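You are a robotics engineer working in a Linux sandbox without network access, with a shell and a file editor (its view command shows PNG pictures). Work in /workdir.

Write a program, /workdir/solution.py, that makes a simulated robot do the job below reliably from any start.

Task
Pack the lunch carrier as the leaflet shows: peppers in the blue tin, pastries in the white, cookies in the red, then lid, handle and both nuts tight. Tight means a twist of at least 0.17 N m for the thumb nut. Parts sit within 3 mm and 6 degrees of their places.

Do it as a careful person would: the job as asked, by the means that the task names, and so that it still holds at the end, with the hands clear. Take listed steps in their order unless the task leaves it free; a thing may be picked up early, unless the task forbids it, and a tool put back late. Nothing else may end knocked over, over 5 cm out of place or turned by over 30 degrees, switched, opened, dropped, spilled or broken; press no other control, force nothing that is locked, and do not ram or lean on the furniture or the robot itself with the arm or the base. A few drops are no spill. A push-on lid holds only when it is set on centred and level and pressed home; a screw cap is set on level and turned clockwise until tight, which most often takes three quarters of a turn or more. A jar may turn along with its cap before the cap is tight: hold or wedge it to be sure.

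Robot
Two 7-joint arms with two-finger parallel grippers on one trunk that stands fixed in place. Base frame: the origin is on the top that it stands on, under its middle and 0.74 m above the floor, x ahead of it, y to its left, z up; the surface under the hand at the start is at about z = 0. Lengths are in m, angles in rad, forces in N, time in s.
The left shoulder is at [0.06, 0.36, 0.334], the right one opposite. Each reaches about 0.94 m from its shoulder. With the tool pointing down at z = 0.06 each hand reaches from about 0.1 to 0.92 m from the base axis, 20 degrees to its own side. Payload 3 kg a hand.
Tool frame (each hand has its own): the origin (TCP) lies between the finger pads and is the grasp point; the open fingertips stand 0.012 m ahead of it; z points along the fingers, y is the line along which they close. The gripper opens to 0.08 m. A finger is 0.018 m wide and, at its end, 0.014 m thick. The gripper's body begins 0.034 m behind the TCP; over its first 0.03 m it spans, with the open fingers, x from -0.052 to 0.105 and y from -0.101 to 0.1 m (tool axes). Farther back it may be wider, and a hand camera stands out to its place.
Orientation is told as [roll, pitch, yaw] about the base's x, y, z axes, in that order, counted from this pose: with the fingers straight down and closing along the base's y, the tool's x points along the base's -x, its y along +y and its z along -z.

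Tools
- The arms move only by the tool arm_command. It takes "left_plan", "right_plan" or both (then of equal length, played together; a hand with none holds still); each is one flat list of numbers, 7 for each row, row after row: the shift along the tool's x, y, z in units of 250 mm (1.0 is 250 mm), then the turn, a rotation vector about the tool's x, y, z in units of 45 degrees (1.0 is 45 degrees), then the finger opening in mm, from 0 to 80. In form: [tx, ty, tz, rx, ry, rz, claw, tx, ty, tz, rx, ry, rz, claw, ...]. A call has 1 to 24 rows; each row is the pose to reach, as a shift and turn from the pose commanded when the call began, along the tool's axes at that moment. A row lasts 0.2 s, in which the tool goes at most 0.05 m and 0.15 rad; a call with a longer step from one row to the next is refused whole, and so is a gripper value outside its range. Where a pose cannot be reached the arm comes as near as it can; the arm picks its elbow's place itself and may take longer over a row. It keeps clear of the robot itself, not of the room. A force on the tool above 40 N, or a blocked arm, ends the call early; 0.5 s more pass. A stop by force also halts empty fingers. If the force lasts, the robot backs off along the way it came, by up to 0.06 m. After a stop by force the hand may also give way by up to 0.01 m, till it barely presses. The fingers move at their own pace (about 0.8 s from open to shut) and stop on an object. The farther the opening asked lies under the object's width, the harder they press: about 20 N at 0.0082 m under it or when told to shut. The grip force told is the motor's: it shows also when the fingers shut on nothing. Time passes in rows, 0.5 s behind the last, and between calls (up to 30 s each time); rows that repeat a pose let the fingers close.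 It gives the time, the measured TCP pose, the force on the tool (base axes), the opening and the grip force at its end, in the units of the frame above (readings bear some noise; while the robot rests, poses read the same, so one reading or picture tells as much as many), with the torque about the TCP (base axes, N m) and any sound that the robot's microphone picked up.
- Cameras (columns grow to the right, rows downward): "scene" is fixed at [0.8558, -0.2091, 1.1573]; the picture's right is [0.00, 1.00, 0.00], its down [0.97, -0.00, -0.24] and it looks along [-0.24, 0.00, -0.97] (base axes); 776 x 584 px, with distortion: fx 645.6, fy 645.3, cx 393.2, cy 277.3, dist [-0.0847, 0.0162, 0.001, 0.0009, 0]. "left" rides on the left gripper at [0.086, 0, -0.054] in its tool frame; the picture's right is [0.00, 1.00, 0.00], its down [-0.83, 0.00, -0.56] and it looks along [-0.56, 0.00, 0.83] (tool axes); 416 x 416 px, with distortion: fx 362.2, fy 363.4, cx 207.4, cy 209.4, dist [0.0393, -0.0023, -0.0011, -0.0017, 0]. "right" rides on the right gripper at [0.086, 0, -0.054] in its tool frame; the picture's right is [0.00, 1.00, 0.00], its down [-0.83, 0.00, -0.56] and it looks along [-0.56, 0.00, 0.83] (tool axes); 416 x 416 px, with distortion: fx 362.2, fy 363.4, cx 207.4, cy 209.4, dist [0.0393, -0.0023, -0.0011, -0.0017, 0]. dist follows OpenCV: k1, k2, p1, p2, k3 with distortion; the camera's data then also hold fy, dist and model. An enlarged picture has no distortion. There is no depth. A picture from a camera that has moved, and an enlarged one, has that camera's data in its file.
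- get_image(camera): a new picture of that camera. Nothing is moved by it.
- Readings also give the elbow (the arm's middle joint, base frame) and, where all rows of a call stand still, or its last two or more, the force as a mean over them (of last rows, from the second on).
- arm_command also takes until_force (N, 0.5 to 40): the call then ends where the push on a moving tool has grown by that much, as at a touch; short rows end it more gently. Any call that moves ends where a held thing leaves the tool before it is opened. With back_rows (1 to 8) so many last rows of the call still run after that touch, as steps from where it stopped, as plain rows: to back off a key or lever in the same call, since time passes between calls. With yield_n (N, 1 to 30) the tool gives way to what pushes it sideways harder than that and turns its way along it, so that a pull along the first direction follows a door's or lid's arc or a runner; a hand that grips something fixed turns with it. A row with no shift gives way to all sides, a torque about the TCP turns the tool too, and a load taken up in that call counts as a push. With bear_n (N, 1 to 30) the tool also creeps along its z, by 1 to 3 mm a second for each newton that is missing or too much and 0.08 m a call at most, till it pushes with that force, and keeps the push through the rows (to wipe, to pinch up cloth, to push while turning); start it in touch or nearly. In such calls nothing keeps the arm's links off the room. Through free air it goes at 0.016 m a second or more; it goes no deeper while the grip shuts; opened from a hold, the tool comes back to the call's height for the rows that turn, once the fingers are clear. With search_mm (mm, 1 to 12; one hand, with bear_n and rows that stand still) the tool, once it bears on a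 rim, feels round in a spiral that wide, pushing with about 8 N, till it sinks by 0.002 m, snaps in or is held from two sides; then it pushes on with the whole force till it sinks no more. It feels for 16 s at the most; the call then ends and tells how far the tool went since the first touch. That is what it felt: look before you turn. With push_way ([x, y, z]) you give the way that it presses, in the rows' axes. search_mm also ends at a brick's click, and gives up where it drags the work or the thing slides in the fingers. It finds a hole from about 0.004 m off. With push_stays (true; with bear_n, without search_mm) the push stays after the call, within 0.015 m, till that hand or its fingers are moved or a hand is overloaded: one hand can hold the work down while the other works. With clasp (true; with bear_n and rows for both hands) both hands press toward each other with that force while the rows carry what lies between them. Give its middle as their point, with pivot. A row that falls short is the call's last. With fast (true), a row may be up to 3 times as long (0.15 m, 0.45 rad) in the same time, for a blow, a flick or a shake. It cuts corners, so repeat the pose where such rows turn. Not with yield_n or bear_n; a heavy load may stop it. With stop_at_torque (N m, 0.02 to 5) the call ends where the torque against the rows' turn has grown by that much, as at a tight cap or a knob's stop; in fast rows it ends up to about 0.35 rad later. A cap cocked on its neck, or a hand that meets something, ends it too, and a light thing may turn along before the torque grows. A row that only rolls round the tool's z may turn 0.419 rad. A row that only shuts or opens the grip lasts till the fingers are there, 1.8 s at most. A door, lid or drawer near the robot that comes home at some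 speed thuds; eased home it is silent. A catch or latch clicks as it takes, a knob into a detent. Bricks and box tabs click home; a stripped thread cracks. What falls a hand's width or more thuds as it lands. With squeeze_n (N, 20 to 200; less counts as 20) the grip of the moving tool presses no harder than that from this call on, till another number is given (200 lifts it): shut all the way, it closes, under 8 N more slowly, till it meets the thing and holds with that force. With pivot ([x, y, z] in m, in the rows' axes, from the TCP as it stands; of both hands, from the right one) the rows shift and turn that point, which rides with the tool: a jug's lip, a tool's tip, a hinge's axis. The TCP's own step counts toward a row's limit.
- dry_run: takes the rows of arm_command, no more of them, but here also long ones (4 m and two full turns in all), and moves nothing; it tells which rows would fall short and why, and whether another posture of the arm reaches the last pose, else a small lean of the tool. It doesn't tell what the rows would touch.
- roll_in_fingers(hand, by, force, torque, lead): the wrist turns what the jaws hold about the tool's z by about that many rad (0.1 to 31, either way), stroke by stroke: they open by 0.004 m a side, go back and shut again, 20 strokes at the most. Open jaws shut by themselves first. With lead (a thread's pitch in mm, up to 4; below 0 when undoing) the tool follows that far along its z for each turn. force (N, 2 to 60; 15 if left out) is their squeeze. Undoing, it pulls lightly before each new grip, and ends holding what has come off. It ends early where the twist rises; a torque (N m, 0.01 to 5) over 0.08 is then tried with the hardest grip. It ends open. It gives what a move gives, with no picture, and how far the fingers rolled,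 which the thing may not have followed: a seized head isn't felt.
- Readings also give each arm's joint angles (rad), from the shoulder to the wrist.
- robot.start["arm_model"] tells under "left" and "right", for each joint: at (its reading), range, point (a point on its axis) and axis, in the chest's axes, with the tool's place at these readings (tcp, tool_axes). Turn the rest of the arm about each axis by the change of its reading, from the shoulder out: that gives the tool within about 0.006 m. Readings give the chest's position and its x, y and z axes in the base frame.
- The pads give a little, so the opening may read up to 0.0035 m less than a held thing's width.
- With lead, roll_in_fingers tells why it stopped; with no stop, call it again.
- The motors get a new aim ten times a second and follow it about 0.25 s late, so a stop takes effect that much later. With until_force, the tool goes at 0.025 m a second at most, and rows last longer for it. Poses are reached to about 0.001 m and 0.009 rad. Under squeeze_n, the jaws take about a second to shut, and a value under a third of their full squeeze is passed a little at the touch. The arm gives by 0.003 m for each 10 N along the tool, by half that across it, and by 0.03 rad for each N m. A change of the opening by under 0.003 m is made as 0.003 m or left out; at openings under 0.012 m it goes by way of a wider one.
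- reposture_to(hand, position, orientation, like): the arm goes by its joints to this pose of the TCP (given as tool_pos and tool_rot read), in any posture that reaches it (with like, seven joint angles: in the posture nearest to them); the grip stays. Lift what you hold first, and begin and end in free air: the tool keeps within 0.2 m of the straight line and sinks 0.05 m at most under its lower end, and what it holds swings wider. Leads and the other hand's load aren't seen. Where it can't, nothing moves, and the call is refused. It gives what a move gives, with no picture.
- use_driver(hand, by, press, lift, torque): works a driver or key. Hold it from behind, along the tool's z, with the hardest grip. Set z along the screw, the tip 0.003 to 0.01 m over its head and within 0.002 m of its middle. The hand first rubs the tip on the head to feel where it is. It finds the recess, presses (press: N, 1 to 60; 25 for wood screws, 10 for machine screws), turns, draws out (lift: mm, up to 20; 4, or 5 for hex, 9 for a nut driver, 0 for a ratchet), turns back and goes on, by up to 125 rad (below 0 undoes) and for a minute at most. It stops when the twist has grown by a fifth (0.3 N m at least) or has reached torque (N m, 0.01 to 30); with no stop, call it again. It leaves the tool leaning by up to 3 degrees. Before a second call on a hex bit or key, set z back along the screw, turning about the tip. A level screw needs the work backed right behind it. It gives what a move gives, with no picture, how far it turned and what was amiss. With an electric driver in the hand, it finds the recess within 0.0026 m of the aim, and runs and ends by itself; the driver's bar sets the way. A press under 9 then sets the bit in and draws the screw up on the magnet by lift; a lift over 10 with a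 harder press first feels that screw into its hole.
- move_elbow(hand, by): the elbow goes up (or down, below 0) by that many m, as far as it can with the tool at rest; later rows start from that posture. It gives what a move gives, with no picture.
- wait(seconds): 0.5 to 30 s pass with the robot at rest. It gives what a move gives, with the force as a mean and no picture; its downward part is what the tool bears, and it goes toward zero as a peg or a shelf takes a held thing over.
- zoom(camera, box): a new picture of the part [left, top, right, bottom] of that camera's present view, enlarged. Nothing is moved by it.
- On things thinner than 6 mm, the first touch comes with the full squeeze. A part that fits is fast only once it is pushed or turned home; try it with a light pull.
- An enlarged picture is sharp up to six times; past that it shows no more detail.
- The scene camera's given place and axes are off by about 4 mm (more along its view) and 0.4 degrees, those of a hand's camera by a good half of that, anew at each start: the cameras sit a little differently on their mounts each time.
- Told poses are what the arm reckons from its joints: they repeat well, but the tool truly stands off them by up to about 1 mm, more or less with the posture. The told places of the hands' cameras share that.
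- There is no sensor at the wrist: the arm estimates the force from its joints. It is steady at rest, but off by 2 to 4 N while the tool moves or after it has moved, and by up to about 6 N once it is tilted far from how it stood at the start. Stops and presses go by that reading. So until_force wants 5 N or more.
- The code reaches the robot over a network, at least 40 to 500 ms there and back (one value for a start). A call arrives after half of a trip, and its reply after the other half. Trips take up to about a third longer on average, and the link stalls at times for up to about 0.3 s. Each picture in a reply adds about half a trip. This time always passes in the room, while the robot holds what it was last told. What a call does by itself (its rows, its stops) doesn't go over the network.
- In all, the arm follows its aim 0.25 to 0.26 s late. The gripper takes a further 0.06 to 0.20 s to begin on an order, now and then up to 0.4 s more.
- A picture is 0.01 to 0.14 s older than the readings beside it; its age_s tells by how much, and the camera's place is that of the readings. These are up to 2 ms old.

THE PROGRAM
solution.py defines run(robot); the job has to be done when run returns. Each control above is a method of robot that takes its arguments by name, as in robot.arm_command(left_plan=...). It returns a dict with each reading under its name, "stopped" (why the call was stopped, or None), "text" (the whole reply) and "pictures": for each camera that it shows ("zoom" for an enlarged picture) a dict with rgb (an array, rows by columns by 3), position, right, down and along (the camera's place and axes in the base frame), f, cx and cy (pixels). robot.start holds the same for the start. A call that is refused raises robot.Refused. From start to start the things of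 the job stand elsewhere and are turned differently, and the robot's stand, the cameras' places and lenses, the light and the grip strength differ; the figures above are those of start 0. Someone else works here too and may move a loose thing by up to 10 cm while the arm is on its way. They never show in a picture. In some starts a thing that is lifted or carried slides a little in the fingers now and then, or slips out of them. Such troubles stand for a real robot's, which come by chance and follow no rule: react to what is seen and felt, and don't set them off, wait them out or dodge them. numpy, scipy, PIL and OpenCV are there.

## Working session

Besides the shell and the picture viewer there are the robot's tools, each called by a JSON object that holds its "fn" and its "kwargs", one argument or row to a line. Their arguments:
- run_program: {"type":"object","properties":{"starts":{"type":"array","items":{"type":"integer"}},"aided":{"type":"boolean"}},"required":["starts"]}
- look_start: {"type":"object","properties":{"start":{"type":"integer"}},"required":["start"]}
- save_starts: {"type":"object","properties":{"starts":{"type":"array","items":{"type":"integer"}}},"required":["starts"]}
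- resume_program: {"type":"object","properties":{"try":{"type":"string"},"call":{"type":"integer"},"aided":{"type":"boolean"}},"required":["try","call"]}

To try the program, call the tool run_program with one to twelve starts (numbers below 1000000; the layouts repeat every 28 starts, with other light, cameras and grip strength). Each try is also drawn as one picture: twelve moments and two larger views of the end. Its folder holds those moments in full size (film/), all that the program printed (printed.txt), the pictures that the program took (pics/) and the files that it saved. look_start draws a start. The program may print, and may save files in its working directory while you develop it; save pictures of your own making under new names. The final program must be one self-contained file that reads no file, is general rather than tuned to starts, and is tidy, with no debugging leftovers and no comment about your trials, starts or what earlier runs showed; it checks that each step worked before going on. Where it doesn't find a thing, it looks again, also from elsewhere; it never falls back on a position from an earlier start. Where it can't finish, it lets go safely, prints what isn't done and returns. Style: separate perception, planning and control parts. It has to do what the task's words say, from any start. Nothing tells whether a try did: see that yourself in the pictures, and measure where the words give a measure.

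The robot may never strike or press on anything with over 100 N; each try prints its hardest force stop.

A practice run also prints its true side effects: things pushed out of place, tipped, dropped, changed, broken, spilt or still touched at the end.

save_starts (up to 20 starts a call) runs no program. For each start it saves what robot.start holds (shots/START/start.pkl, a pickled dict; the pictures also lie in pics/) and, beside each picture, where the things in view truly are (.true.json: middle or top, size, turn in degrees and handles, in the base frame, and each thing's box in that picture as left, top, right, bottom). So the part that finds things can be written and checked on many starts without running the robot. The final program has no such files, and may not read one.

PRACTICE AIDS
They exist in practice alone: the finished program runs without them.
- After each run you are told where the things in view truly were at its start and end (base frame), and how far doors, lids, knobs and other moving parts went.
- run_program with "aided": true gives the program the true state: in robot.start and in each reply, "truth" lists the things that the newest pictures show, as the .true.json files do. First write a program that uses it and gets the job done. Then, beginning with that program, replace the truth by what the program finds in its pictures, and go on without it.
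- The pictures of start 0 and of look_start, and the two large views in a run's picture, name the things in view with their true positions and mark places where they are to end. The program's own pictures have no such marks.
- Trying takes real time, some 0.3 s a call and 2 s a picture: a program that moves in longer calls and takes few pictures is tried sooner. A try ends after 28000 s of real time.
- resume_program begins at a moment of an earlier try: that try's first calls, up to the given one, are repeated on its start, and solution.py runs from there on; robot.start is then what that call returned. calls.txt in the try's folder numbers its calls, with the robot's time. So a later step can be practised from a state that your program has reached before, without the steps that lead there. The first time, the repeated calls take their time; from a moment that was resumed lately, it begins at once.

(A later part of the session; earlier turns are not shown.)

{"fn": "run_program", "kwargs": {
  "starts": [113,115,117,118,119,123,125,126,128,134,135,139],
  "aided": true
}}

```text
start 113: the program ran to its end; ended at 1183 s after 718 calls; force stops 0; side effects: none; picture: runs/043_start113/film.png
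truly, at the start (base frame, m): carrier frame middle [0.508, -0.178, 0.082], turned 87.0 degrees; blue food tin middle [0.6, -0.429, 0.036], turned -179.0 degrees; white food tin middle [0.582, -0.614, 0.03], turned -102.0 degrees; red food tin middle [0.379, -0.391, 0.026], turned 35.0 degrees; stuffed pepper middle [0.636, -0.103, 0.019], turned 22.0 degrees; stuffed pepper middle [0.703, 0.042, 0.02], turned 99.0 degrees; stuffed pepper middle [0.617, 0.112, 0.029], turned -90.0 degrees; stuffed pepper middle [0.563, 0.206, 0.029], turned 166.0 degrees; coiled pastry middle [0.555, -0.015, 0.019], turned 90.0 degrees; coiled pastry middle [0.645, 0.212, 0.019], turned -166.0 degrees; syrup cookie middle [0.539, 0.067, 0.019], turned 148.0 degrees; syrup cookie middle [0.478, 0.058, 0.019], turned 90.0 degrees; syrup cookie middle [0.393, 0.26, 0.019], turned 19.0 degrees; syrup cookie middle [0.487, 0.212, 0.019], turned 94.0 degrees; carrier lid middle [0.429, -0.559, 0.021], turned 86.0 degrees; carrier handle middle [0.408, 0.06, 0.03], turned 90.0 degrees
truly, at the end (base frame, m): carrier frame middle [0.507, -0.18, 0.082], turned 85.0 degrees; blue food tin middle [0.508, -0.181, 0.032], turned -95.0 degrees; white food tin middle [0.507, -0.18, 0.076], turned -95.0 degrees; red food tin middle [0.507, -0.181, 0.11], turned 85.0 degrees; carrier lid middle [0.506, -0.181, 0.135], turned 126.0 degrees; carrier handle middle [0.507, -0.181, 0.17], turned 85.0 degrees; thumb nut middle [0.514, -0.11, 0.158], turned 67.0 degrees; thumb nut middle [0.501, -0.25, 0.158], turned -117.0 degrees; tin board middle [0.509, -0.471, 0.004], turned 86.0 degrees; teal t-shirt middle [0.184, -0.661, 0.031], its own corners (two of the hem, then the upper outer ends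) [[0.15, -0.633, 0.002], [0.208, -0.644, 0.001], [0.27, -0.629, 0.001], [0.136, -0.698, 0.001]], the middle of its top edge [0.241, -0.676, 0.022], 20% lying open
The carrier is packed.
[718 1183] end

start 115: the program ran to its end; ended at 1343 s after 798 calls; force stops 0; side effects: none; picture: runs/043_start115/film.png
truly, at the start (base frame, m): carrier frame middle [0.468, -0.189, 0.082], turned 91.0 degrees; blue food tin middle [0.641, -0.322, 0.036], turned -37.0 degrees; white food tin middle [0.595, -0.577, 0.03], turned 92.0 degrees; red food tin middle [0.371, -0.448, 0.026], turned -174.0 degrees; stuffed pepper middle [0.649, -0.035, 0.029], turned 99.0 degrees; stuffed pepper middle [0.63, 0.058, 0.029], turned 90.0 degrees; stuffed pepper middle [0.549, 0.288, 0.021], turned 31.0 degrees; stuffed pepper middle [0.641, 0.303, 0.019], turned -2.0 degrees; coiled pastry middle [0.55, -0.032, 0.019], turned -127.0 degrees; coiled pastry middle [0.571, 0.112, 0.019], turned 176.0 degrees; syrup cookie middle [0.465, -0.01, 0.019], turned -126.0 degrees; syrup cookie middle [0.478, 0.058, 0.019], turned 90.0 degrees; syrup cookie middle [0.537, 0.213, 0.019], turned -68.0 degrees; syrup cookie middle [0.451, 0.263, 0.019], turned -128.0 degrees; carrier lid middle [0.445, -0.582, 0.021], turned 92.0 degrees; carrier handle middle [0.408, 0.06, 0.03], turned 90.0 degrees
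truly, at the end (base frame, m): carrier frame middle [0.467, -0.193, 0.082], turned 89.0 degrees; blue food tin middle [0.468, -0.193, 0.032], turned 89.0 degrees; white food tin middle [0.467, -0.194, 0.076], turned 89.0 degrees; red food tin middle [0.468, -0.193, 0.11], turned -91.0 degrees; carrier lid middle [0.468, -0.193, 0.135], turned 136.0 degrees; carrier handle middle [0.467, -0.194, 0.17], turned 89.0 degrees; thumb nut middle [0.467, -0.263, 0.158], turned -20.0 degrees; thumb nut middle [0.468, -0.123, 0.158], turned 56.0 degrees; tin board middle [0.517, -0.487, 0.004], turned 92.0 degrees; teal t-shirt middle [0.184, -0.661, 0.031], its own corners (two of the hem, then the upper outer ends) [[0.15, -0.633, 0.002], [0.208, -0.644, 0.001], [0.27, -0.629, 0.001], [0.136, -0.698, 0.001]], the middle of its top edge [0.241, -0.676, 0.022], 20% lying open
While packing a blue tin: the blue tin is not in the fingers.
While packing a blue tin: the blue tin is not in the fingers.
While packing a white tin: the white tin is not in the fingers.
While packing a pastry: the pastry is not in the fingers.
The carrier is packed.
[798 1342] end

start 117: the program ran to its end; ended at 1098 s after 681 calls; force stops 0; side effects: none; picture: runs/043_start117/film.png
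truly, at the start (base frame, m): carrier frame middle [0.533, -0.18, 0.082], turned -96.0 degrees; blue food tin middle [0.622, -0.413, 0.036], turned 86.0 degrees; white food tin middle [0.64, -0.591, 0.03], turned 90.0 degrees; red food tin middle [0.417, -0.368, 0.026], turned 5.0 degrees; stuffed pepper middle [0.676, -0.103, 0.019], turned 7.0 degrees; stuffed pepper middle [0.661, 0.065, 0.029], turned 137.0 degrees; stuffed pepper middle [0.63, 0.136, 0.029], turned 90.0 degrees; stuffed pepper middle [0.585, 0.307, 0.019], turned 152.0 degrees; coiled pastry middle [0.555, -0.015, 0.019], turned 90.0 degrees; coiled pastry middle [0.548, 0.082, 0.019], turned 95.0 degrees; syrup cookie middle [0.478, -0.02, 0.019], turned 90.0 degrees; syrup cookie middle [0.459, 0.044, 0.019], turned -13.0 degrees; syrup cookie middle [0.418, 0.181, 0.019], turned 100.0 degrees; syrup cookie middle [0.408, 0.264, 0.019], turned -15.0 degrees; carrier lid middle [0.486, -0.615, 0.021], turned -88.0 degrees; carrier handle middle [0.408, 0.06, 0.03], turned 90.0 degrees
truly, at the end (base frame, m): carrier frame middle [0.536, -0.179, 0.082], turned -99.0 degrees; blue food tin middle [0.536, -0.179, 0.032], turned 81.0 degrees; white food tin middle [0.536, -0.178, 0.076], turned 81.0 degrees; red food tin middle [0.537, -0.178, 0.11], turned 81.0 degrees; carrier lid middle [0.538, -0.178, 0.135], turned -37.0 degrees; carrier handle middle [0.537, -0.178, 0.17], turned 81.0 degrees; thumb nut middle [0.526, -0.248, 0.159], turned -94.0 degrees; thumb nut middle [0.547, -0.109, 0.157], turned -105.0 degrees; tin board middle [0.541, -0.501, 0.004], turned 86.0 degrees; teal t-shirt middle [0.184, -0.661, 0.031], its own corners (two of the hem, then the upper outer ends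) [[0.15, -0.633, 0.002], [0.208, -0.644, 0.001], [0.27, -0.629, 0.001], [0.136, -0.698, 0.001]], the middle of its top edge [0.241, -0.676, 0.022], 20% lying open
The carrier is packed.
[681 1098] end

start 118: the program ran to its end; ended at 1064 s after 619 calls; force stops 0; side effects: none; picture: runs/043_start118/film.png
truly, at the start (base frame, m): carrier frame middle [0.54, -0.181, 0.082], turned 83.0 degrees; blue food tin middle [0.511, -0.377, 0.036], turned 151.0 degrees; white food tin middle [0.605, -0.62, 0.03], turned 33.0 degrees; red food tin middle [0.294, -0.333, 0.018], turned 95.0 degrees; stuffed pepper middle [0.644, -0.023, 0.029], turned -102.0 degrees; stuffed pepper middle [0.667, 0.075, 0.029], turned -3.0 degrees; stuffed pepper middle [0.63, 0.136, 0.029], turned 90.0 degrees; stuffed pepper middle [0.615, 0.232, 0.029], turned -92.0 degrees; coiled pastry middle [0.555, -0.015, 0.019], turned 90.0 degrees; coiled pastry middle [0.555, 0.075, 0.019], turned 90.0 degrees; syrup cookie middle [0.478, -0.02, 0.019], turned 90.0 degrees; syrup cookie middle [0.478, 0.058, 0.019], turned 90.0 degrees; syrup cookie middle [0.406, 0.202, 0.019], turned -66.0 degrees; syrup cookie middle [0.476, 0.282, 0.015], turned -51.0 degrees; carrier lid middle [0.387, -0.61, 0.021], turned 84.0 degrees; carrier handle middle [0.408, 0.06, 0.03], turned 90.0 degrees
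truly, at the end (base frame, m): carrier frame middle [0.54, -0.182, 0.082], turned 84.0 degrees; blue food tin middle [0.54, -0.182, 0.032], turned -96.0 degrees; white food tin middle [0.54, -0.182, 0.076], turned 84.0 degrees; red food tin middle [0.54, -0.182, 0.11], turned 83.0 degrees; carrier lid middle [0.541, -0.182, 0.135], turned 152.0 degrees; carrier handle middle [0.54, -0.182, 0.17], turned 83.0 degrees; thumb nut middle [0.548, -0.112, 0.157], turned -150.0 degrees; thumb nut middle [0.532, -0.251, 0.158], turned -119.0 degrees; tin board middle [0.505, -0.476, 0.004], turned 89.0 degrees; teal t-shirt middle [0.184, -0.661, 0.031], its own corners (two of the hem, then the upper outer ends) [[0.15, -0.633, 0.002], [0.208, -0.644, 0.001], [0.27, -0.629, 0.001], [0.136, -0.698, 0.001]], the middle of its top edge [0.241, -0.676, 0.022], 20% lying open
The carrier is packed.
[619 1064] end

start 119: the program ran to its end; ended at 642 s after 269 calls; force stops 0; side effects: none; picture: runs/043_start119/film.png
truly, at the start (base frame, m): carrier frame middle [0.51, -0.155, 0.082], turned 169.0 degrees; blue food tin middle [0.607, -0.37, 0.036], turned 91.0 degrees; white food tin middle [0.609, -0.556, 0.03], turned 91.0 degrees; red food tin middle [0.416, -0.339, 0.026], turned -72.0 degrees; stuffed pepper middle [0.647, -0.06, 0.029], turned -11.0 degrees; stuffed pepper middle [0.63, 0.058, 0.029], turned 90.0 degrees; stuffed pepper middle [0.406, 0.284, 0.022], turned 177.0 degrees; stuffed pepper middle [0.598, 0.193, 0.029], turned 100.0 degrees; coiled pastry middle [0.555, -0.015, 0.019], turned 90.0 degrees; coiled pastry middle [0.555, 0.075, 0.019], turned 90.0 degrees; syrup cookie middle [0.475, -0.039, 0.019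], turned -36.0 degrees; syrup cookie middle [0.478, 0.058, 0.019], turned 90.0 degrees; syrup cookie middle [0.481, 0.286, 0.011], turned 57.0 degrees; syrup cookie middle [0.624, 0.128, 0.019], turned -37.0 degrees; carrier lid middle [0.433, -0.57, 0.021], turned 163.0 degrees; carrier handle middle [0.383, 0.149, 0.03], turned -99.0 degrees
truly, at the end (base frame, m): carrier frame middle [0.51, -0.155, 0.082], turned 168.0 degrees; blue food tin middle [0.51, -0.155, 0.032], turned 169.0 degrees; white food tin middle [0.609, -0.556, 0.03], turned 91.0 degrees; red food tin middle [0.416, -0.339, 0.026], turned -72.0 degrees; stuffed pepper middle [0.605, -0.128, 0.02], turned 7.0 degrees; stuffed pepper middle [0.483, -0.174, 0.031], turned 19.0 degrees; stuffed pepper middle [0.528, -0.181, 0.031], turned -120.0 degrees; stuffed pepper middle [0.537, -0.137, 0.031], turned 74.0 degrees; coiled pastry middle [0.555, -0.015, 0.019], turned 90.0 degrees; coiled pastry middle [0.555, 0.075, 0.019], turned 90.0 degrees; syrup cookie middle [0.475, -0.039, 0.019], turned -36.0 degrees; syrup cookie middle [0.478, 0.058, 0.019], turned 90.0 degrees; syrup cookie middle [0.481, 0.286, 0.011], turned 57.0 degrees; syrup cookie middle [0.624, 0.128, 0.019], turned -37.0 degrees; carrier lid middle [0.433, -0.57, 0.021], turned 163.0 degrees; carrier handle middle [0.383, 0.149, 0.03], turned -99.0 degrees
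While packing a pepper: the pepper is not in the fingers.
While packing a pepper: there is no room for the hand at the pepper.
While packing a pepper: there is no room for the hand at the pepper.
While packing a pepper: there is no room for the hand at the pepper.
While packing a pepper: there is no room for the hand at the pepper.
While packing a pepper: there is no room for the hand at the pepper.
While packing a pepper: there is no room for the hand at the pepper.
While packing a pepper: there is no room for the hand at the pepper.
Not done: packing a pepper, packing a white tin, packing a pastry, packing a pastry, packing a red tin, packing a cookie, packing a cookie, packing a cookie, packing a cookie, packing a lid, packing a handle, packing a nut, packing a nut, running the second nut down, tightening the first nut, tightening the second nut.
[269 642] end

start 123: the program ran to its end; ended at 2272 s after 690 calls; force stops 0; side effects: none; picture: runs/043_start123/film.png
truly, at the start (base frame, m): carrier frame middle [0.476, -0.166, 0.082], turned 89.0 degrees; blue food tin middle [0.632, -0.401, 0.036], turned 22.0 degrees; white food tin middle [0.592, -0.575, 0.03], turned 88.0 degrees; red food tin middle [0.323, -0.305, 0.019], turned -97.0 degrees; stuffed pepper middle [0.63, -0.02, 0.029], turned 90.0 degrees; stuffed pepper middle [0.63, 0.058, 0.029], turned 90.0 degrees; stuffed pepper middle [0.625, 0.307, 0.019], turned 6.0 degrees; stuffed pepper middle [0.418, 0.283, 0.023], turned -28.0 degrees; coiled pastry middle [0.548, -0.023, 0.019], turned 175.0 degrees; coiled pastry middle [0.555, 0.075, 0.019], turned 90.0 degrees; syrup cookie middle [0.478, -0.02, 0.019], turned 90.0 degrees; syrup cookie middle [0.478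, 0.058, 0.019], turned 90.0 degrees; syrup cookie middle [0.56, 0.279, 0.015], turned -124.0 degrees; syrup cookie middle [0.411, 0.201, 0.019], turned 3.0 degrees; carrier lid middle [0.427, -0.609, 0.021], turned 39.0 degrees; carrier handle middle [0.408, 0.06, 0.03], turned 90.0 degrees
truly, at the end (base frame, m): carrier frame middle [0.476, -0.166, 0.082], turned 89.0 degrees; blue food tin middle [0.476, -0.166, 0.032], turned 89.0 degrees; white food tin middle [0.476, -0.167, 0.076], turned 89.0 degrees; red food tin middle [0.477, -0.166, 0.11], turned -91.0 degrees; syrup cookie middle [0.454, -0.143, 0.109], turned 105.0 degrees; syrup cookie middle [0.498, -0.189, 0.109], turned -61.0 degrees; syrup cookie middle [0.5, -0.144, 0.109], turned 159.0 degrees; syrup cookie middle [0.454, -0.188, 0.109], turned 78.0 degrees; carrier lid middle [0.433, -0.566, 0.021], turned 44.0 degrees; carrier handle middle [0.476, -0.167, 0.15], turned 90.0 degrees; thumb nut middle [0.636, 0.133, 0.014], turned 135.0 degrees; thumb nut middle [0.565, 0.151, 0.014], turned -71.0 degrees; tin board middle [0.521, -0.479, 0.004], turned 88.0 degrees; teal t-shirt middle [0.184, -0.661, 0.031], its own corners (two of the hem, then the upper outer ends) [[0.15, -0.633, 0.002], [0.208, -0.644, 0.001], [0.27, -0.629, 0.001], [0.136, -0.698, 0.001]], the middle of its top edge [0.241, -0.676, 0.022], 20% lying open
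While packing a lid: the lid is not in the fingers.
While packing a handle: the handle does not sit in its place.
While packing a handle: the handle is not where it was seen.
While packing a handle: the handle is not where it was seen.
While packing a handle: the handle is not where it was seen.
While packing a handle: the handle is not where it was seen.
While packing a handle: the handle is not where it was seen.
While packing a handle: the handle is not where it was seen.
Not done: packing a handle, packing a nut, packing a nut, running the second nut down, tightening the first nut, tightening the second nut.
[690 2272] end

start 125: the program ran to its end; ended at 1198 s after 663 calls; force stops 0; side effects: none; picture: runs/043_start125/film.png
truly, at the start (base frame, m): carrier frame middle [0.536, -0.18, 0.082], turned 20.0 degrees; blue food tin middle [0.599, -0.381, 0.036], turned -104.0 degrees; white food tin middle [0.614, -0.604, 0.03], turned 115.0 degrees; red food tin middle [0.319, -0.393, 0.023], turned 155.0 degrees; stuffed pepper middle [0.641, -0.049, 0.029], turned -110.0 degrees; stuffed pepper middle [0.63, 0.058, 0.029], turned 90.0 degrees; stuffed pepper middle [0.65, 0.119, 0.029], turned 17.0 degrees; stuffed pepper middle [0.59, 0.201, 0.029], turned 109.0 degrees; coiled pastry middle [0.555, -0.015, 0.019], turned 90.0 degrees; coiled pastry middle [0.548, 0.094, 0.019], turned -169.0 degrees; syrup cookie middle [0.459, -0.019, 0.019], turned -37.0 degrees; syrup cookie middle [0.478, 0.058, 0.019], turned 90.0 degrees; syrup cookie middle [0.415, 0.182, 0.019], turned -64.0 degrees; syrup cookie middle [0.489, 0.276, 0.016], turned 105.0 degrees; carrier lid middle [0.411, -0.622, 0.021], turned 38.0 degrees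; carrier handle middle [0.388, 0.042, 0.03], turned 90.0 degrees
truly, at the end (base frame, m): carrier frame middle [0.536, -0.18, 0.082], turned 19.0 degrees; blue food tin middle [0.536, -0.18, 0.032], turned -161.0 degrees; white food tin middle [0.537, -0.18, 0.076], turned -161.0 degrees; red food tin middle [0.537, -0.181, 0.11], turned -161.0 degrees; carrier lid middle [0.537, -0.181, 0.135], turned 27.0 degrees; carrier handle middle [0.536, -0.18, 0.17], turned 19.0 degrees; thumb nut middle [0.47, -0.203, 0.158], turned -95.0 degrees; thumb nut middle [0.602, -0.157, 0.158], turned 121.0 degrees; tin board middle [0.502, -0.476, 0.004], turned 90.0 degrees; teal t-shirt middle [0.184, -0.661, 0.031], its own corners (two of the hem, then the upper outer ends) [[0.15, -0.633, 0.002], [0.208, -0.644, 0.001], [0.27, -0.629, 0.001], [0.136, -0.698, 0.001]], the middle of its top edge [0.241, -0.676, 0.022], 20% lying open
While packing a blue tin: the blue tin is not in the fingers.
The carrier is packed.
[663 1198] end

start 126: the program ran to its end; ended at 1110 s after 655 calls; force stops 0; side effects: none; picture: runs/043_start126/film.png
truly, at the start (base frame, m): carrier frame middle [0.503, -0.186, 0.082], turned 78.0 degrees; blue food tin middle [0.588, -0.401, 0.036], turned 95.0 degrees; white food tin middle [0.648, -0.582, 0.03], turned -17.0 degrees; red food tin middle [0.281, -0.318, 0.018], turned -28.0 degrees; stuffed pepper middle [0.63, -0.02, 0.029], turned 90.0 degrees; stuffed pepper middle [0.668, 0.188, 0.029], turned 115.0 degrees; stuffed pepper middle [0.549, 0.308, 0.019], turned -4.0 degrees; stuffed pepper middle [0.618, 0.297, 0.019], turned 176.0 degrees; coiled pastry middle [0.564, -0.001, 0.019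], turned 81.0 degrees; coiled pastry middle [0.58, 0.133, 0.019], turned -31.0 degrees; syrup cookie middle [0.461, -0.018, 0.019], turned -26.0 degrees; syrup cookie middle [0.478, 0.058, 0.019], turned 90.0 degrees; syrup cookie middle [0.402, 0.183, 0.019], turned -135.0 degrees; syrup cookie middle [0.455, 0.263, 0.019], turned -55.0 degrees; carrier lid middle [0.444, -0.611, 0.021], turned 171.0 degrees; carrier handle middle [0.408, 0.06, 0.03], turned 90.0 degrees
truly, at the end (base frame, m): carrier frame middle [0.503, -0.186, 0.082], turned 78.0 degrees; blue food tin middle [0.503, -0.186, 0.032], turned 78.0 degrees; white food tin middle [0.503, -0.187, 0.076], turned 78.0 degrees; red food tin middle [0.503, -0.187, 0.11], turned 78.0 degrees; carrier lid middle [0.503, -0.186, 0.135], turned -141.0 degrees; carrier handle middle [0.504, -0.187, 0.17], turned 78.0 degrees; thumb nut middle [0.489, -0.255, 0.158], turned 43.0 degrees; thumb nut middle [0.517, -0.118, 0.158], turned -81.0 degrees; tin board middle [0.522, -0.5, 0.004], turned 95.0 degrees; teal t-shirt middle [0.184, -0.661, 0.031], its own corners (two of the hem, then the upper outer ends) [[0.15, -0.633, 0.002], [0.208, -0.644, 0.001], [0.27, -0.629, 0.001], [0.136, -0.698, 0.001]], the middle of its top edge [0.241, -0.676, 0.022], 20% lying open
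The carrier is packed.
[655 1110] end

start 128: the program ran to its end; ended at 1083 s after 687 calls; force stops 0; side effects: none; picture: runs/043_start128/film.png
truly, at the start (base frame, m): carrier frame middle [0.463, -0.176, 0.082], turned 97.0 degrees; blue food tin middle [0.537, -0.402, 0.036], turned -6.0 degrees; white food tin middle [0.641, -0.592, 0.03], turned -78.0 degrees; red food tin middle [0.312, -0.38, 0.022], turned -80.0 degrees; stuffed pepper middle [0.642, -0.036, 0.029], turned -163.0 degrees; stuffed pepper middle [0.703, 0.04, 0.02], turned -112.0 degrees; stuffed pepper middle [0.63, 0.136, 0.029], turned 90.0 degrees; stuffed pepper middle [0.627, 0.228, 0.029], turned 138.0 degrees; coiled pastry middle [0.552, 0.001, 0.019], turned 15.0 degrees; coiled pastry middle [0.555, 0.075, 0.019], turned 90.0 degrees; syrup cookie middle [0.478, -0.02, 0.019], turned 90.0 degrees; syrup cookie middle [0.478, 0.058, 0.019], turned 90.0 degrees; syrup cookie middle [0.501, 0.185, 0.019], turned -137.0 degrees; syrup cookie middle [0.428, 0.247, 0.019], turned -26.0 degrees; carrier lid middle [0.485, -0.552, 0.021], turned -12.0 degrees; carrier handle middle [0.408, 0.06, 0.03], turned 90.0 degrees
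truly, at the end (base frame, m): carrier frame middle [0.463, -0.176, 0.082], turned 97.0 degrees; blue food tin middle [0.462, -0.177, 0.032], turned 97.0 degrees; white food tin middle [0.463, -0.177, 0.076], turned -83.0 degrees; red food tin middle [0.463, -0.175, 0.11], turned -83.0 degrees; carrier lid middle [0.463, -0.175, 0.135], turned 21.0 degrees; carrier handle middle [0.464, -0.177, 0.17], turned 97.0 degrees; thumb nut middle [0.471, -0.246, 0.158], turned -1.0 degrees; thumb nut middle [0.454, -0.107, 0.158], turned -157.0 degrees; tin board middle [0.505, -0.472, 0.004], turned 91.0 degrees; teal t-shirt middle [0.184, -0.661, 0.031], its own corners (two of the hem, then the upper outer ends) [[0.15, -0.633, 0.002], [0.208, -0.644, 0.001], [0.27, -0.629, 0.001], [0.136, -0.698, 0.001]], the middle of its top edge [0.241, -0.676, 0.022], 20% lying open
While packing a pastry: the pastry is not in the fingers.
The carrier is packed.
[687 1083] end

start 134: the program ran to its end; ended at 1100 s after 659 calls; force stops 0; side effects: none; picture: runs/043_start134/film.png
truly, at the start (base frame, m): carrier frame middle [0.419, -0.203, 0.082], turned -165.0 degrees; blue food tin middle [0.64, -0.367, 0.036], turned 26.0 degrees; white food tin middle [0.634, -0.599, 0.03], turned -52.0 degrees; red food tin middle [0.276, -0.382, 0.018], turned 14.0 degrees; stuffed pepper middle [0.67, -0.051, 0.029], turned -57.0 degrees; stuffed pepper middle [0.655, 0.054, 0.029], turned 22.0 degrees; stuffed pepper middle [0.474, 0.148, 0.029], turned 73.0 degrees; stuffed pepper middle [0.631, 0.243, 0.029], turned -102.0 degrees; coiled pastry middle [0.583, -0.022, 0.019], turned -76.0 degrees; coiled pastry middle [0.567, 0.107, 0.019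], turned 164.0 degrees; syrup cookie middle [0.507, -0.036, 0.019], turned -62.0 degrees; syrup cookie middle [0.497, 0.043, 0.019], turned -174.0 degrees; syrup cookie middle [0.545, 0.288, 0.014], turned 57.0 degrees; syrup cookie middle [0.42, 0.209, 0.019], turned 35.0 degrees; carrier lid middle [0.396, -0.592, 0.021], turned 1.0 degrees; carrier handle middle [0.347, 0.107, 0.009], turned -85.0 degrees
truly, at the end (base frame, m): carrier frame middle [0.418, -0.202, 0.082], turned -168.0 degrees; blue food tin middle [0.418, -0.202, 0.032], turned 12.0 degrees; white food tin middle [0.418, -0.201, 0.076], turned 12.0 degrees; red food tin middle [0.417, -0.202, 0.11], turned 12.0 degrees; carrier lid middle [0.418, -0.203, 0.135], turned 13.0 degrees; carrier handle middle [0.418, -0.202, 0.17], turned -169.0 degrees; thumb nut middle [0.486, -0.188, 0.157], turned 160.0 degrees; thumb nut middle [0.349, -0.217, 0.158], turned -109.0 degrees; tin board middle [0.509, -0.507, 0.004], turned 87.0 degrees; teal t-shirt middle [0.184, -0.661, 0.031], its own corners (two of the hem, then the upper outer ends) [[0.15, -0.633, 0.002], [0.208, -0.644, 0.001], [0.27, -0.629, 0.001], [0.136, -0.698, 0.001]], the middle of its top edge [0.241, -0.676, 0.022], 20% lying open
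The carrier is packed.
[659 1100] end

start 135: the program ran to its end; ended at 996 s after 629 calls; force stops 0; side effects: none; picture: runs/043_start135/film.png
truly, at the start (base frame, m): carrier frame middle [0.529, -0.185, 0.082], turned -2.0 degrees; blue food tin middle [0.614, -0.406, 0.036], turned 83.0 degrees; white food tin middle [0.611, -0.602, 0.03], turned 133.0 degrees; red food tin middle [0.407, -0.379, 0.026], turned 120.0 degrees; stuffed pepper middle [0.666, -0.024, 0.029], turned -122.0 degrees; stuffed pepper middle [0.655, 0.054, 0.029], turned 30.0 degrees; stuffed pepper middle [0.466, 0.284, 0.022], turned -96.0 degrees; stuffed pepper middle [0.547, 0.101, 0.029], turned 20.0 degrees; coiled pastry middle [0.555, -0.015, 0.019], turned 90.0 degrees; coiled pastry middle [0.388, 0.2, 0.019], turned 113.0 degrees; syrup cookie middle [0.488, -0.021, 0.019], turned -80.0 degrees; syrup cookie middle [0.478, 0.058, 0.019], turned 90.0 degrees; syrup cookie middle [0.478, 0.136, 0.019], turned 90.0 degrees; syrup cookie middle [0.526, 0.216, 0.019], turned 55.0 degrees; carrier lid middle [0.393, -0.59, 0.021], turned -12.0 degrees; carrier handle middle [0.416, 0.006, 0.03], turned 95.0 degrees
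truly, at the end (base frame, m): carrier frame middle [0.531, -0.184, 0.082], turned -3.0 degrees; blue food tin middle [0.532, -0.184, 0.032], turned 177.0 degrees; white food tin middle [0.531, -0.185, 0.076], turned 177.0 degrees; red food tin middle [0.532, -0.185, 0.11], turned 177.0 degrees; carrier lid middle [0.532, -0.185, 0.135], turned -30.0 degrees; carrier handle middle [0.532, -0.185, 0.17], turned 178.0 degrees; thumb nut middle [0.601, -0.187, 0.158], turned 103.0 degrees; thumb nut middle [0.461, -0.181, 0.158], turned -32.0 degrees; tin board middle [0.528, -0.488, 0.004], turned 83.0 degrees; teal t-shirt middle [0.184, -0.661, 0.031], its own corners (two of the hem, then the upper outer ends) [[0.15, -0.633, 0.002], [0.208, -0.644, 0.001], [0.27, -0.629, 0.001], [0.136, -0.698, 0.001]], the middle of its top edge [0.241, -0.676, 0.022], 20% lying open
The carrier is packed.
[629 996] end

start 139: the program ran to its end; ended at 1296 s after 666 calls; force stops 0; side effects: none; picture: runs/043_start139/film.png
truly, at the start (base frame, m): carrier frame middle [0.43, -0.215, 0.082], turned -7.0 degrees; blue food tin middle [0.604, -0.378, 0.036], turned -98.0 degrees; white food tin middle [0.604, -0.575, 0.03], turned 32.0 degrees; red food tin middle [0.309, -0.409, 0.023], turned 170.0 degrees; stuffed pepper middle [0.63, -0.02, 0.029], turned 90.0 degrees; stuffed pepper middle [0.604, -0.106, 0.019], turned 148.0 degrees; stuffed pepper middle [0.578, 0.287, 0.021], turned -54.0 degrees; stuffed pepper middle [0.629, 0.159, 0.029], turned 101.0 degrees; coiled pastry middle [0.555, -0.015, 0.019], turned 90.0 degrees; coiled pastry middle [0.555, 0.075, 0.019], turned 90.0 degrees; syrup cookie middle [0.478, -0.02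, 0.019], turned 90.0 degrees; syrup cookie middle [0.478, 0.058, 0.019], turned 90.0 degrees; syrup cookie middle [0.532, 0.148, 0.019], turned -129.0 degrees; syrup cookie middle [0.437, 0.282, 0.015], turned -34.0 degrees; carrier lid middle [0.42, -0.589, 0.021], turned 90.0 degrees; carrier handle middle [0.408, 0.06, 0.03], turned 90.0 degrees
truly, at the end (base frame, m): carrier frame middle [0.429, -0.213, 0.082], turned -8.0 degrees; blue food tin middle [0.429, -0.214, 0.032], turned -8.0 degrees; white food tin middle [0.429, -0.214, 0.076], turned -8.0 degrees; red food tin middle [0.429, -0.212, 0.11], turned 172.0 degrees; carrier lid middle [0.43, -0.212, 0.135], turned 82.0 degrees; carrier handle middle [0.429, -0.213, 0.17], turned -8.0 degrees; thumb nut middle [0.36, -0.203, 0.158], turned 131.0 degrees; thumb nut middle [0.498, -0.223, 0.158], turned 126.0 degrees; tin board middle [0.494, -0.496, 0.004], turned 90.0 degrees; teal t-shirt middle [0.184, -0.661, 0.031], its own corners (two of the hem, then the upper outer ends) [[0.15, -0.633, 0.002], [0.208, -0.644, 0.001], [0.27, -0.629, 0.001], [0.136, -0.698, 0.001]], the middle of its top edge [0.241, -0.676, 0.022], 20% lying open
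The carrier is packed.
[666 1296] end
```

```bash
cd /workdir; n=$(grep -n "the lid is not in" runs/043_start123/log.txt | head -1 | cut -d: -f1); sed -n "$((n-9)),$((n+1))p" runs/043_start123/log.txt | cut -c1-260; sed -n "$((n+2)),$((n+60))p" runs/043_start123/log.txt | grep -v "arm {\|elbow" | cut -c1-380
```

```text
[ 338  590.4]  fit084 pick | lid p=[ 426.57 -609.34    8.  ] yaw=30.0 tilt=0.0 q=0.87 d=[ 0.2  -0.07  0.  ] r=[-0.  0.  0.] slips [[-0.0, 0.0, -0.1]] 
[ 339  593.3]     arm {'right_plan': 3, 'until_force': 7.0} r [ 427.  -608.9   36.6] h30.2 F[-1.   1.1  1.1] Tz0.24 w38.7/0.1  
[ 340  594.4]     arm {'right_plan': 1, 'squeeze_n': 200} r [ 426.8 -608.9   36.3] h29.7 F[-1.1  0.8  1.3] Tz0.28 w24.7/34.3  
[ 341  595.5]     arm {'right_plan': 2} r [ 426.5 -608.5   60.9] h29.7 F[-0.3  0.9 -0.6] Tz-0.06 w24.7/34.3  
[ 342  595.5]  fit085 holds | lid p=[ 426.13 -608.8    33.24] yaw=30.0 tilt=0.2 q=0.88 d=[ 0.03 -0.07  0.64] r=[-0.08  0.15 -0.  ] slips [[-0.1, 0.3, -0.1]] paint 1.00 cpu 0.1
[ 342  595.5] pick -> True cpu 0.4
[ 343  597.6]     arm {'right_plan': 12} r [ 439.  -501.7   97.3] h43.9 F[-1.5  1.7  1.4] Tz-0.02 w0.0/26.4 stopped in row 3 (right hand): the held thing left the tool; the commanded pose is now the measured one 
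[ 344  597.6]  fit086 holds | lid p=[ 438.11 -502.77   73.37] yaw=44.1 tilt=1.4 q=0.11 d=[-0.38 -0.45  3.72] r=[-0.5   0.77 -0.01] slips [[-0.1, 0.3, -0.9]] paint 0.14 cpu 0.2
[ 345  599.8]     wai {'seconds': 1.0} r [ 439.1 -501.8   97.3] h43.8 F[-1.6  1.6  1.1] Tz-0.03 w0.0/26.3  
[ 345  599.8] MISHAP in stack the lid is not in the fingers
[ 345  599.8] take_stock
[ 347  601.8]  fit087 holds | lid p=[ 438.16 -503.71  177.16] yaw=44.1 tilt=3.1 q=0.13 d=[-1.12 -1.14  4.2 ] r=[-2.06  1.78  0.02] slips [[0.1, 0.4, -1.0]] paint 0.00 cpu 0.2
[ 348  604.0]     wai {'seconds': 1.0} r [ 439.9 -501.7  200.5] h43.8 F[-0.6  0.1  0.7] Tz0.05 w0.0/26.6  
[ 350  606.8] survey
[ 359  616.7] survey -> 
food mat p=[517.42  98.77  -0.02] yaw=-0.0 tilt=0.0 q=0.77
tin mat p=[ 519.01 -480.26   -0.  ] yaw=-2.4 tilt=0.0 q=0.72
leaflet p=[290.17  85.68   0.  ] yaw=3.7 tilt=0.0 q=0.88
lid p=[ 431.63 -566.      8.  ] yaw=0.0 tilt=0.0 q=0.92
nut p=[564.32 149.78   8.  ] yaw=-0.0 tilt=0.0 q=0.80
handle p=[407.25  58.53   8.  ] yaw=89.9 tilt=0.0 q=0.73
nut p=[627.33 132.35  20.29] yaw=-5.2 tilt=90.2 q=0.66
frame p=[ 475.93 -165.9    -0.  ] yaw=89.2 tilt=0.0 q=0.70
blue tin p=[ 475.93 -165.9     4.3 ] yaw=89.2 tilt=0.0 q=0.77
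pepper p=[ 453.2  -142.97   10.3 ] yaw=-45.8 tilt=0.0 q=0.77
pepper p=[ 498.59 -187.73   10.3 ] yaw=134.1 tilt=0.0 q=0.72
pepper p=[ 453.48 -187.79   10.3 ] yaw=44.2 tilt=0.0 q=0.64
pepper p=[ 498.61 -143.38   10.3 ] yaw=-135.8 tilt=0.0 q=0.77
white tin p=[ 475.93 -165.89   54.2 ] yaw=89.2 tilt=0.0 q=0.70
pastry p=[ 476.16 -137.69   60.2 ] yaw=-90.7 tilt=0.0 q=0.73
pastry p=[ 475.94 -193.68   60.2 ] yaw=89.3 tilt=0.0 q=0.73
red tin p=[ 475.93 -165.89   92.2 ] yaw=89.2 tilt=0.0 q=0.75
cookie p=[ 452.96 -142.98   98.2 ] yaw=-45.8 tilt=0.0 q=0.85
cookie p=[ 498.07 -188.3    98.2 ] yaw=134.3 tilt=0.0 q=0.80
cookie p=[ 453.32 -187.64   98.2 ] yaw=44.1 tilt=0.0 q=0.81
cookie p=[ 499.19 -143.15   98.2 ] yaw=-135.7 tilt=0.0 q=0.81 cpu 12.1
[ 359  616.7] seek 
[ 364  639.5] confirm lid 
[ 364  639.5]  fit088 fit_placed | lid p=[ 476.14 -166.72  119.61] yaw=89.2 tilt=1.0 q=0.57 d=[ 0.36 -0.97 -2.39] r=[ 0.68  0.7  -0.  ] | red tin p=[ 476.05 -166.65   92.2 ] yaw=89.2 tilt=0.0 q=0.78 d=[ 0.12 -0.76 -0.  ] r=[ 0.  0. -0.] slips [[-0.0, 0.1, 0.2], [-0.0, 0.1, 0.4]] paint 0.68 cpu 1.6
[ 364  639.5] confirm -> rel [ 0.   0.  29.8] want (0, 0, 29.799999999999997) error 0.0 mm 0.0 deg cpu 1.7
[ 364  639.5] seek -> True cpu 2.2
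[ 364  639.5] done packing a lid
[ 364  639.5] ===== 15 packing a handle
[ 364  639.5] stack handle
[ 364  639.5] fetch handle
[ 364  639.5] choose handle  
[ 367  643.5] choose -> left pick [407.25  58.53  44.2 ] h-90 lean 12 release [ 476.04 -166.65  184.2 ] h-91 lean 12 gripcost 1.5 cpu 0.4
[ 367  643.5] pick handle 
[ 369  646.2]  fit089 pick | handle p=[407.84  59.16   8.  ] yaw=89.9 tilt=0.0 q=0.71 d=[0.59 0.63 0.  ] r=[-0.    0.   -0.03] slips [[-0.0, -0.0, -0.6]] 
[ 373  651.5]  fit090 holds | handle p=[407.69  58.52  33.92] yaw=90.1 tilt=1.4 q=0.59 d=[ 0.18 -0.45  0.83] r=[-1.5   0.15  0.12] slips [[-0.1, 0.1, -0.2]] paint 1.00 cpu 0.3
[ 373  651.5] pick -> True cpu 0.7
[ 377  657.4] gauge left  frame
[ 377  657.4]  fit091 gauge | handle p=[ 475.04 -165.    178.92] yaw=88.9 tilt=1.7 q=0.61 d=[-0.32  1.43 -0.6 ] r=[ 1.54 -0.66 -0.22] | frame p=[ 475.39 -166.05   -0.  ] yaw=89.3 tilt=0.0 q=0.69 d=[-0.66  0.61 -0.  ] r=[-0.    0.    0.09] slips [[0.9, -0.1, 0.4], [0.2, -0.4, 0.6]] paint 1.00 cpu 2.3
[ 377  657.4] gauge -> load in tool [ 1.02  7.56 35.  ] nominal [ 0.    7.53 35.41] rot [-0.69  0.18  0.03] cpu 2.4
```

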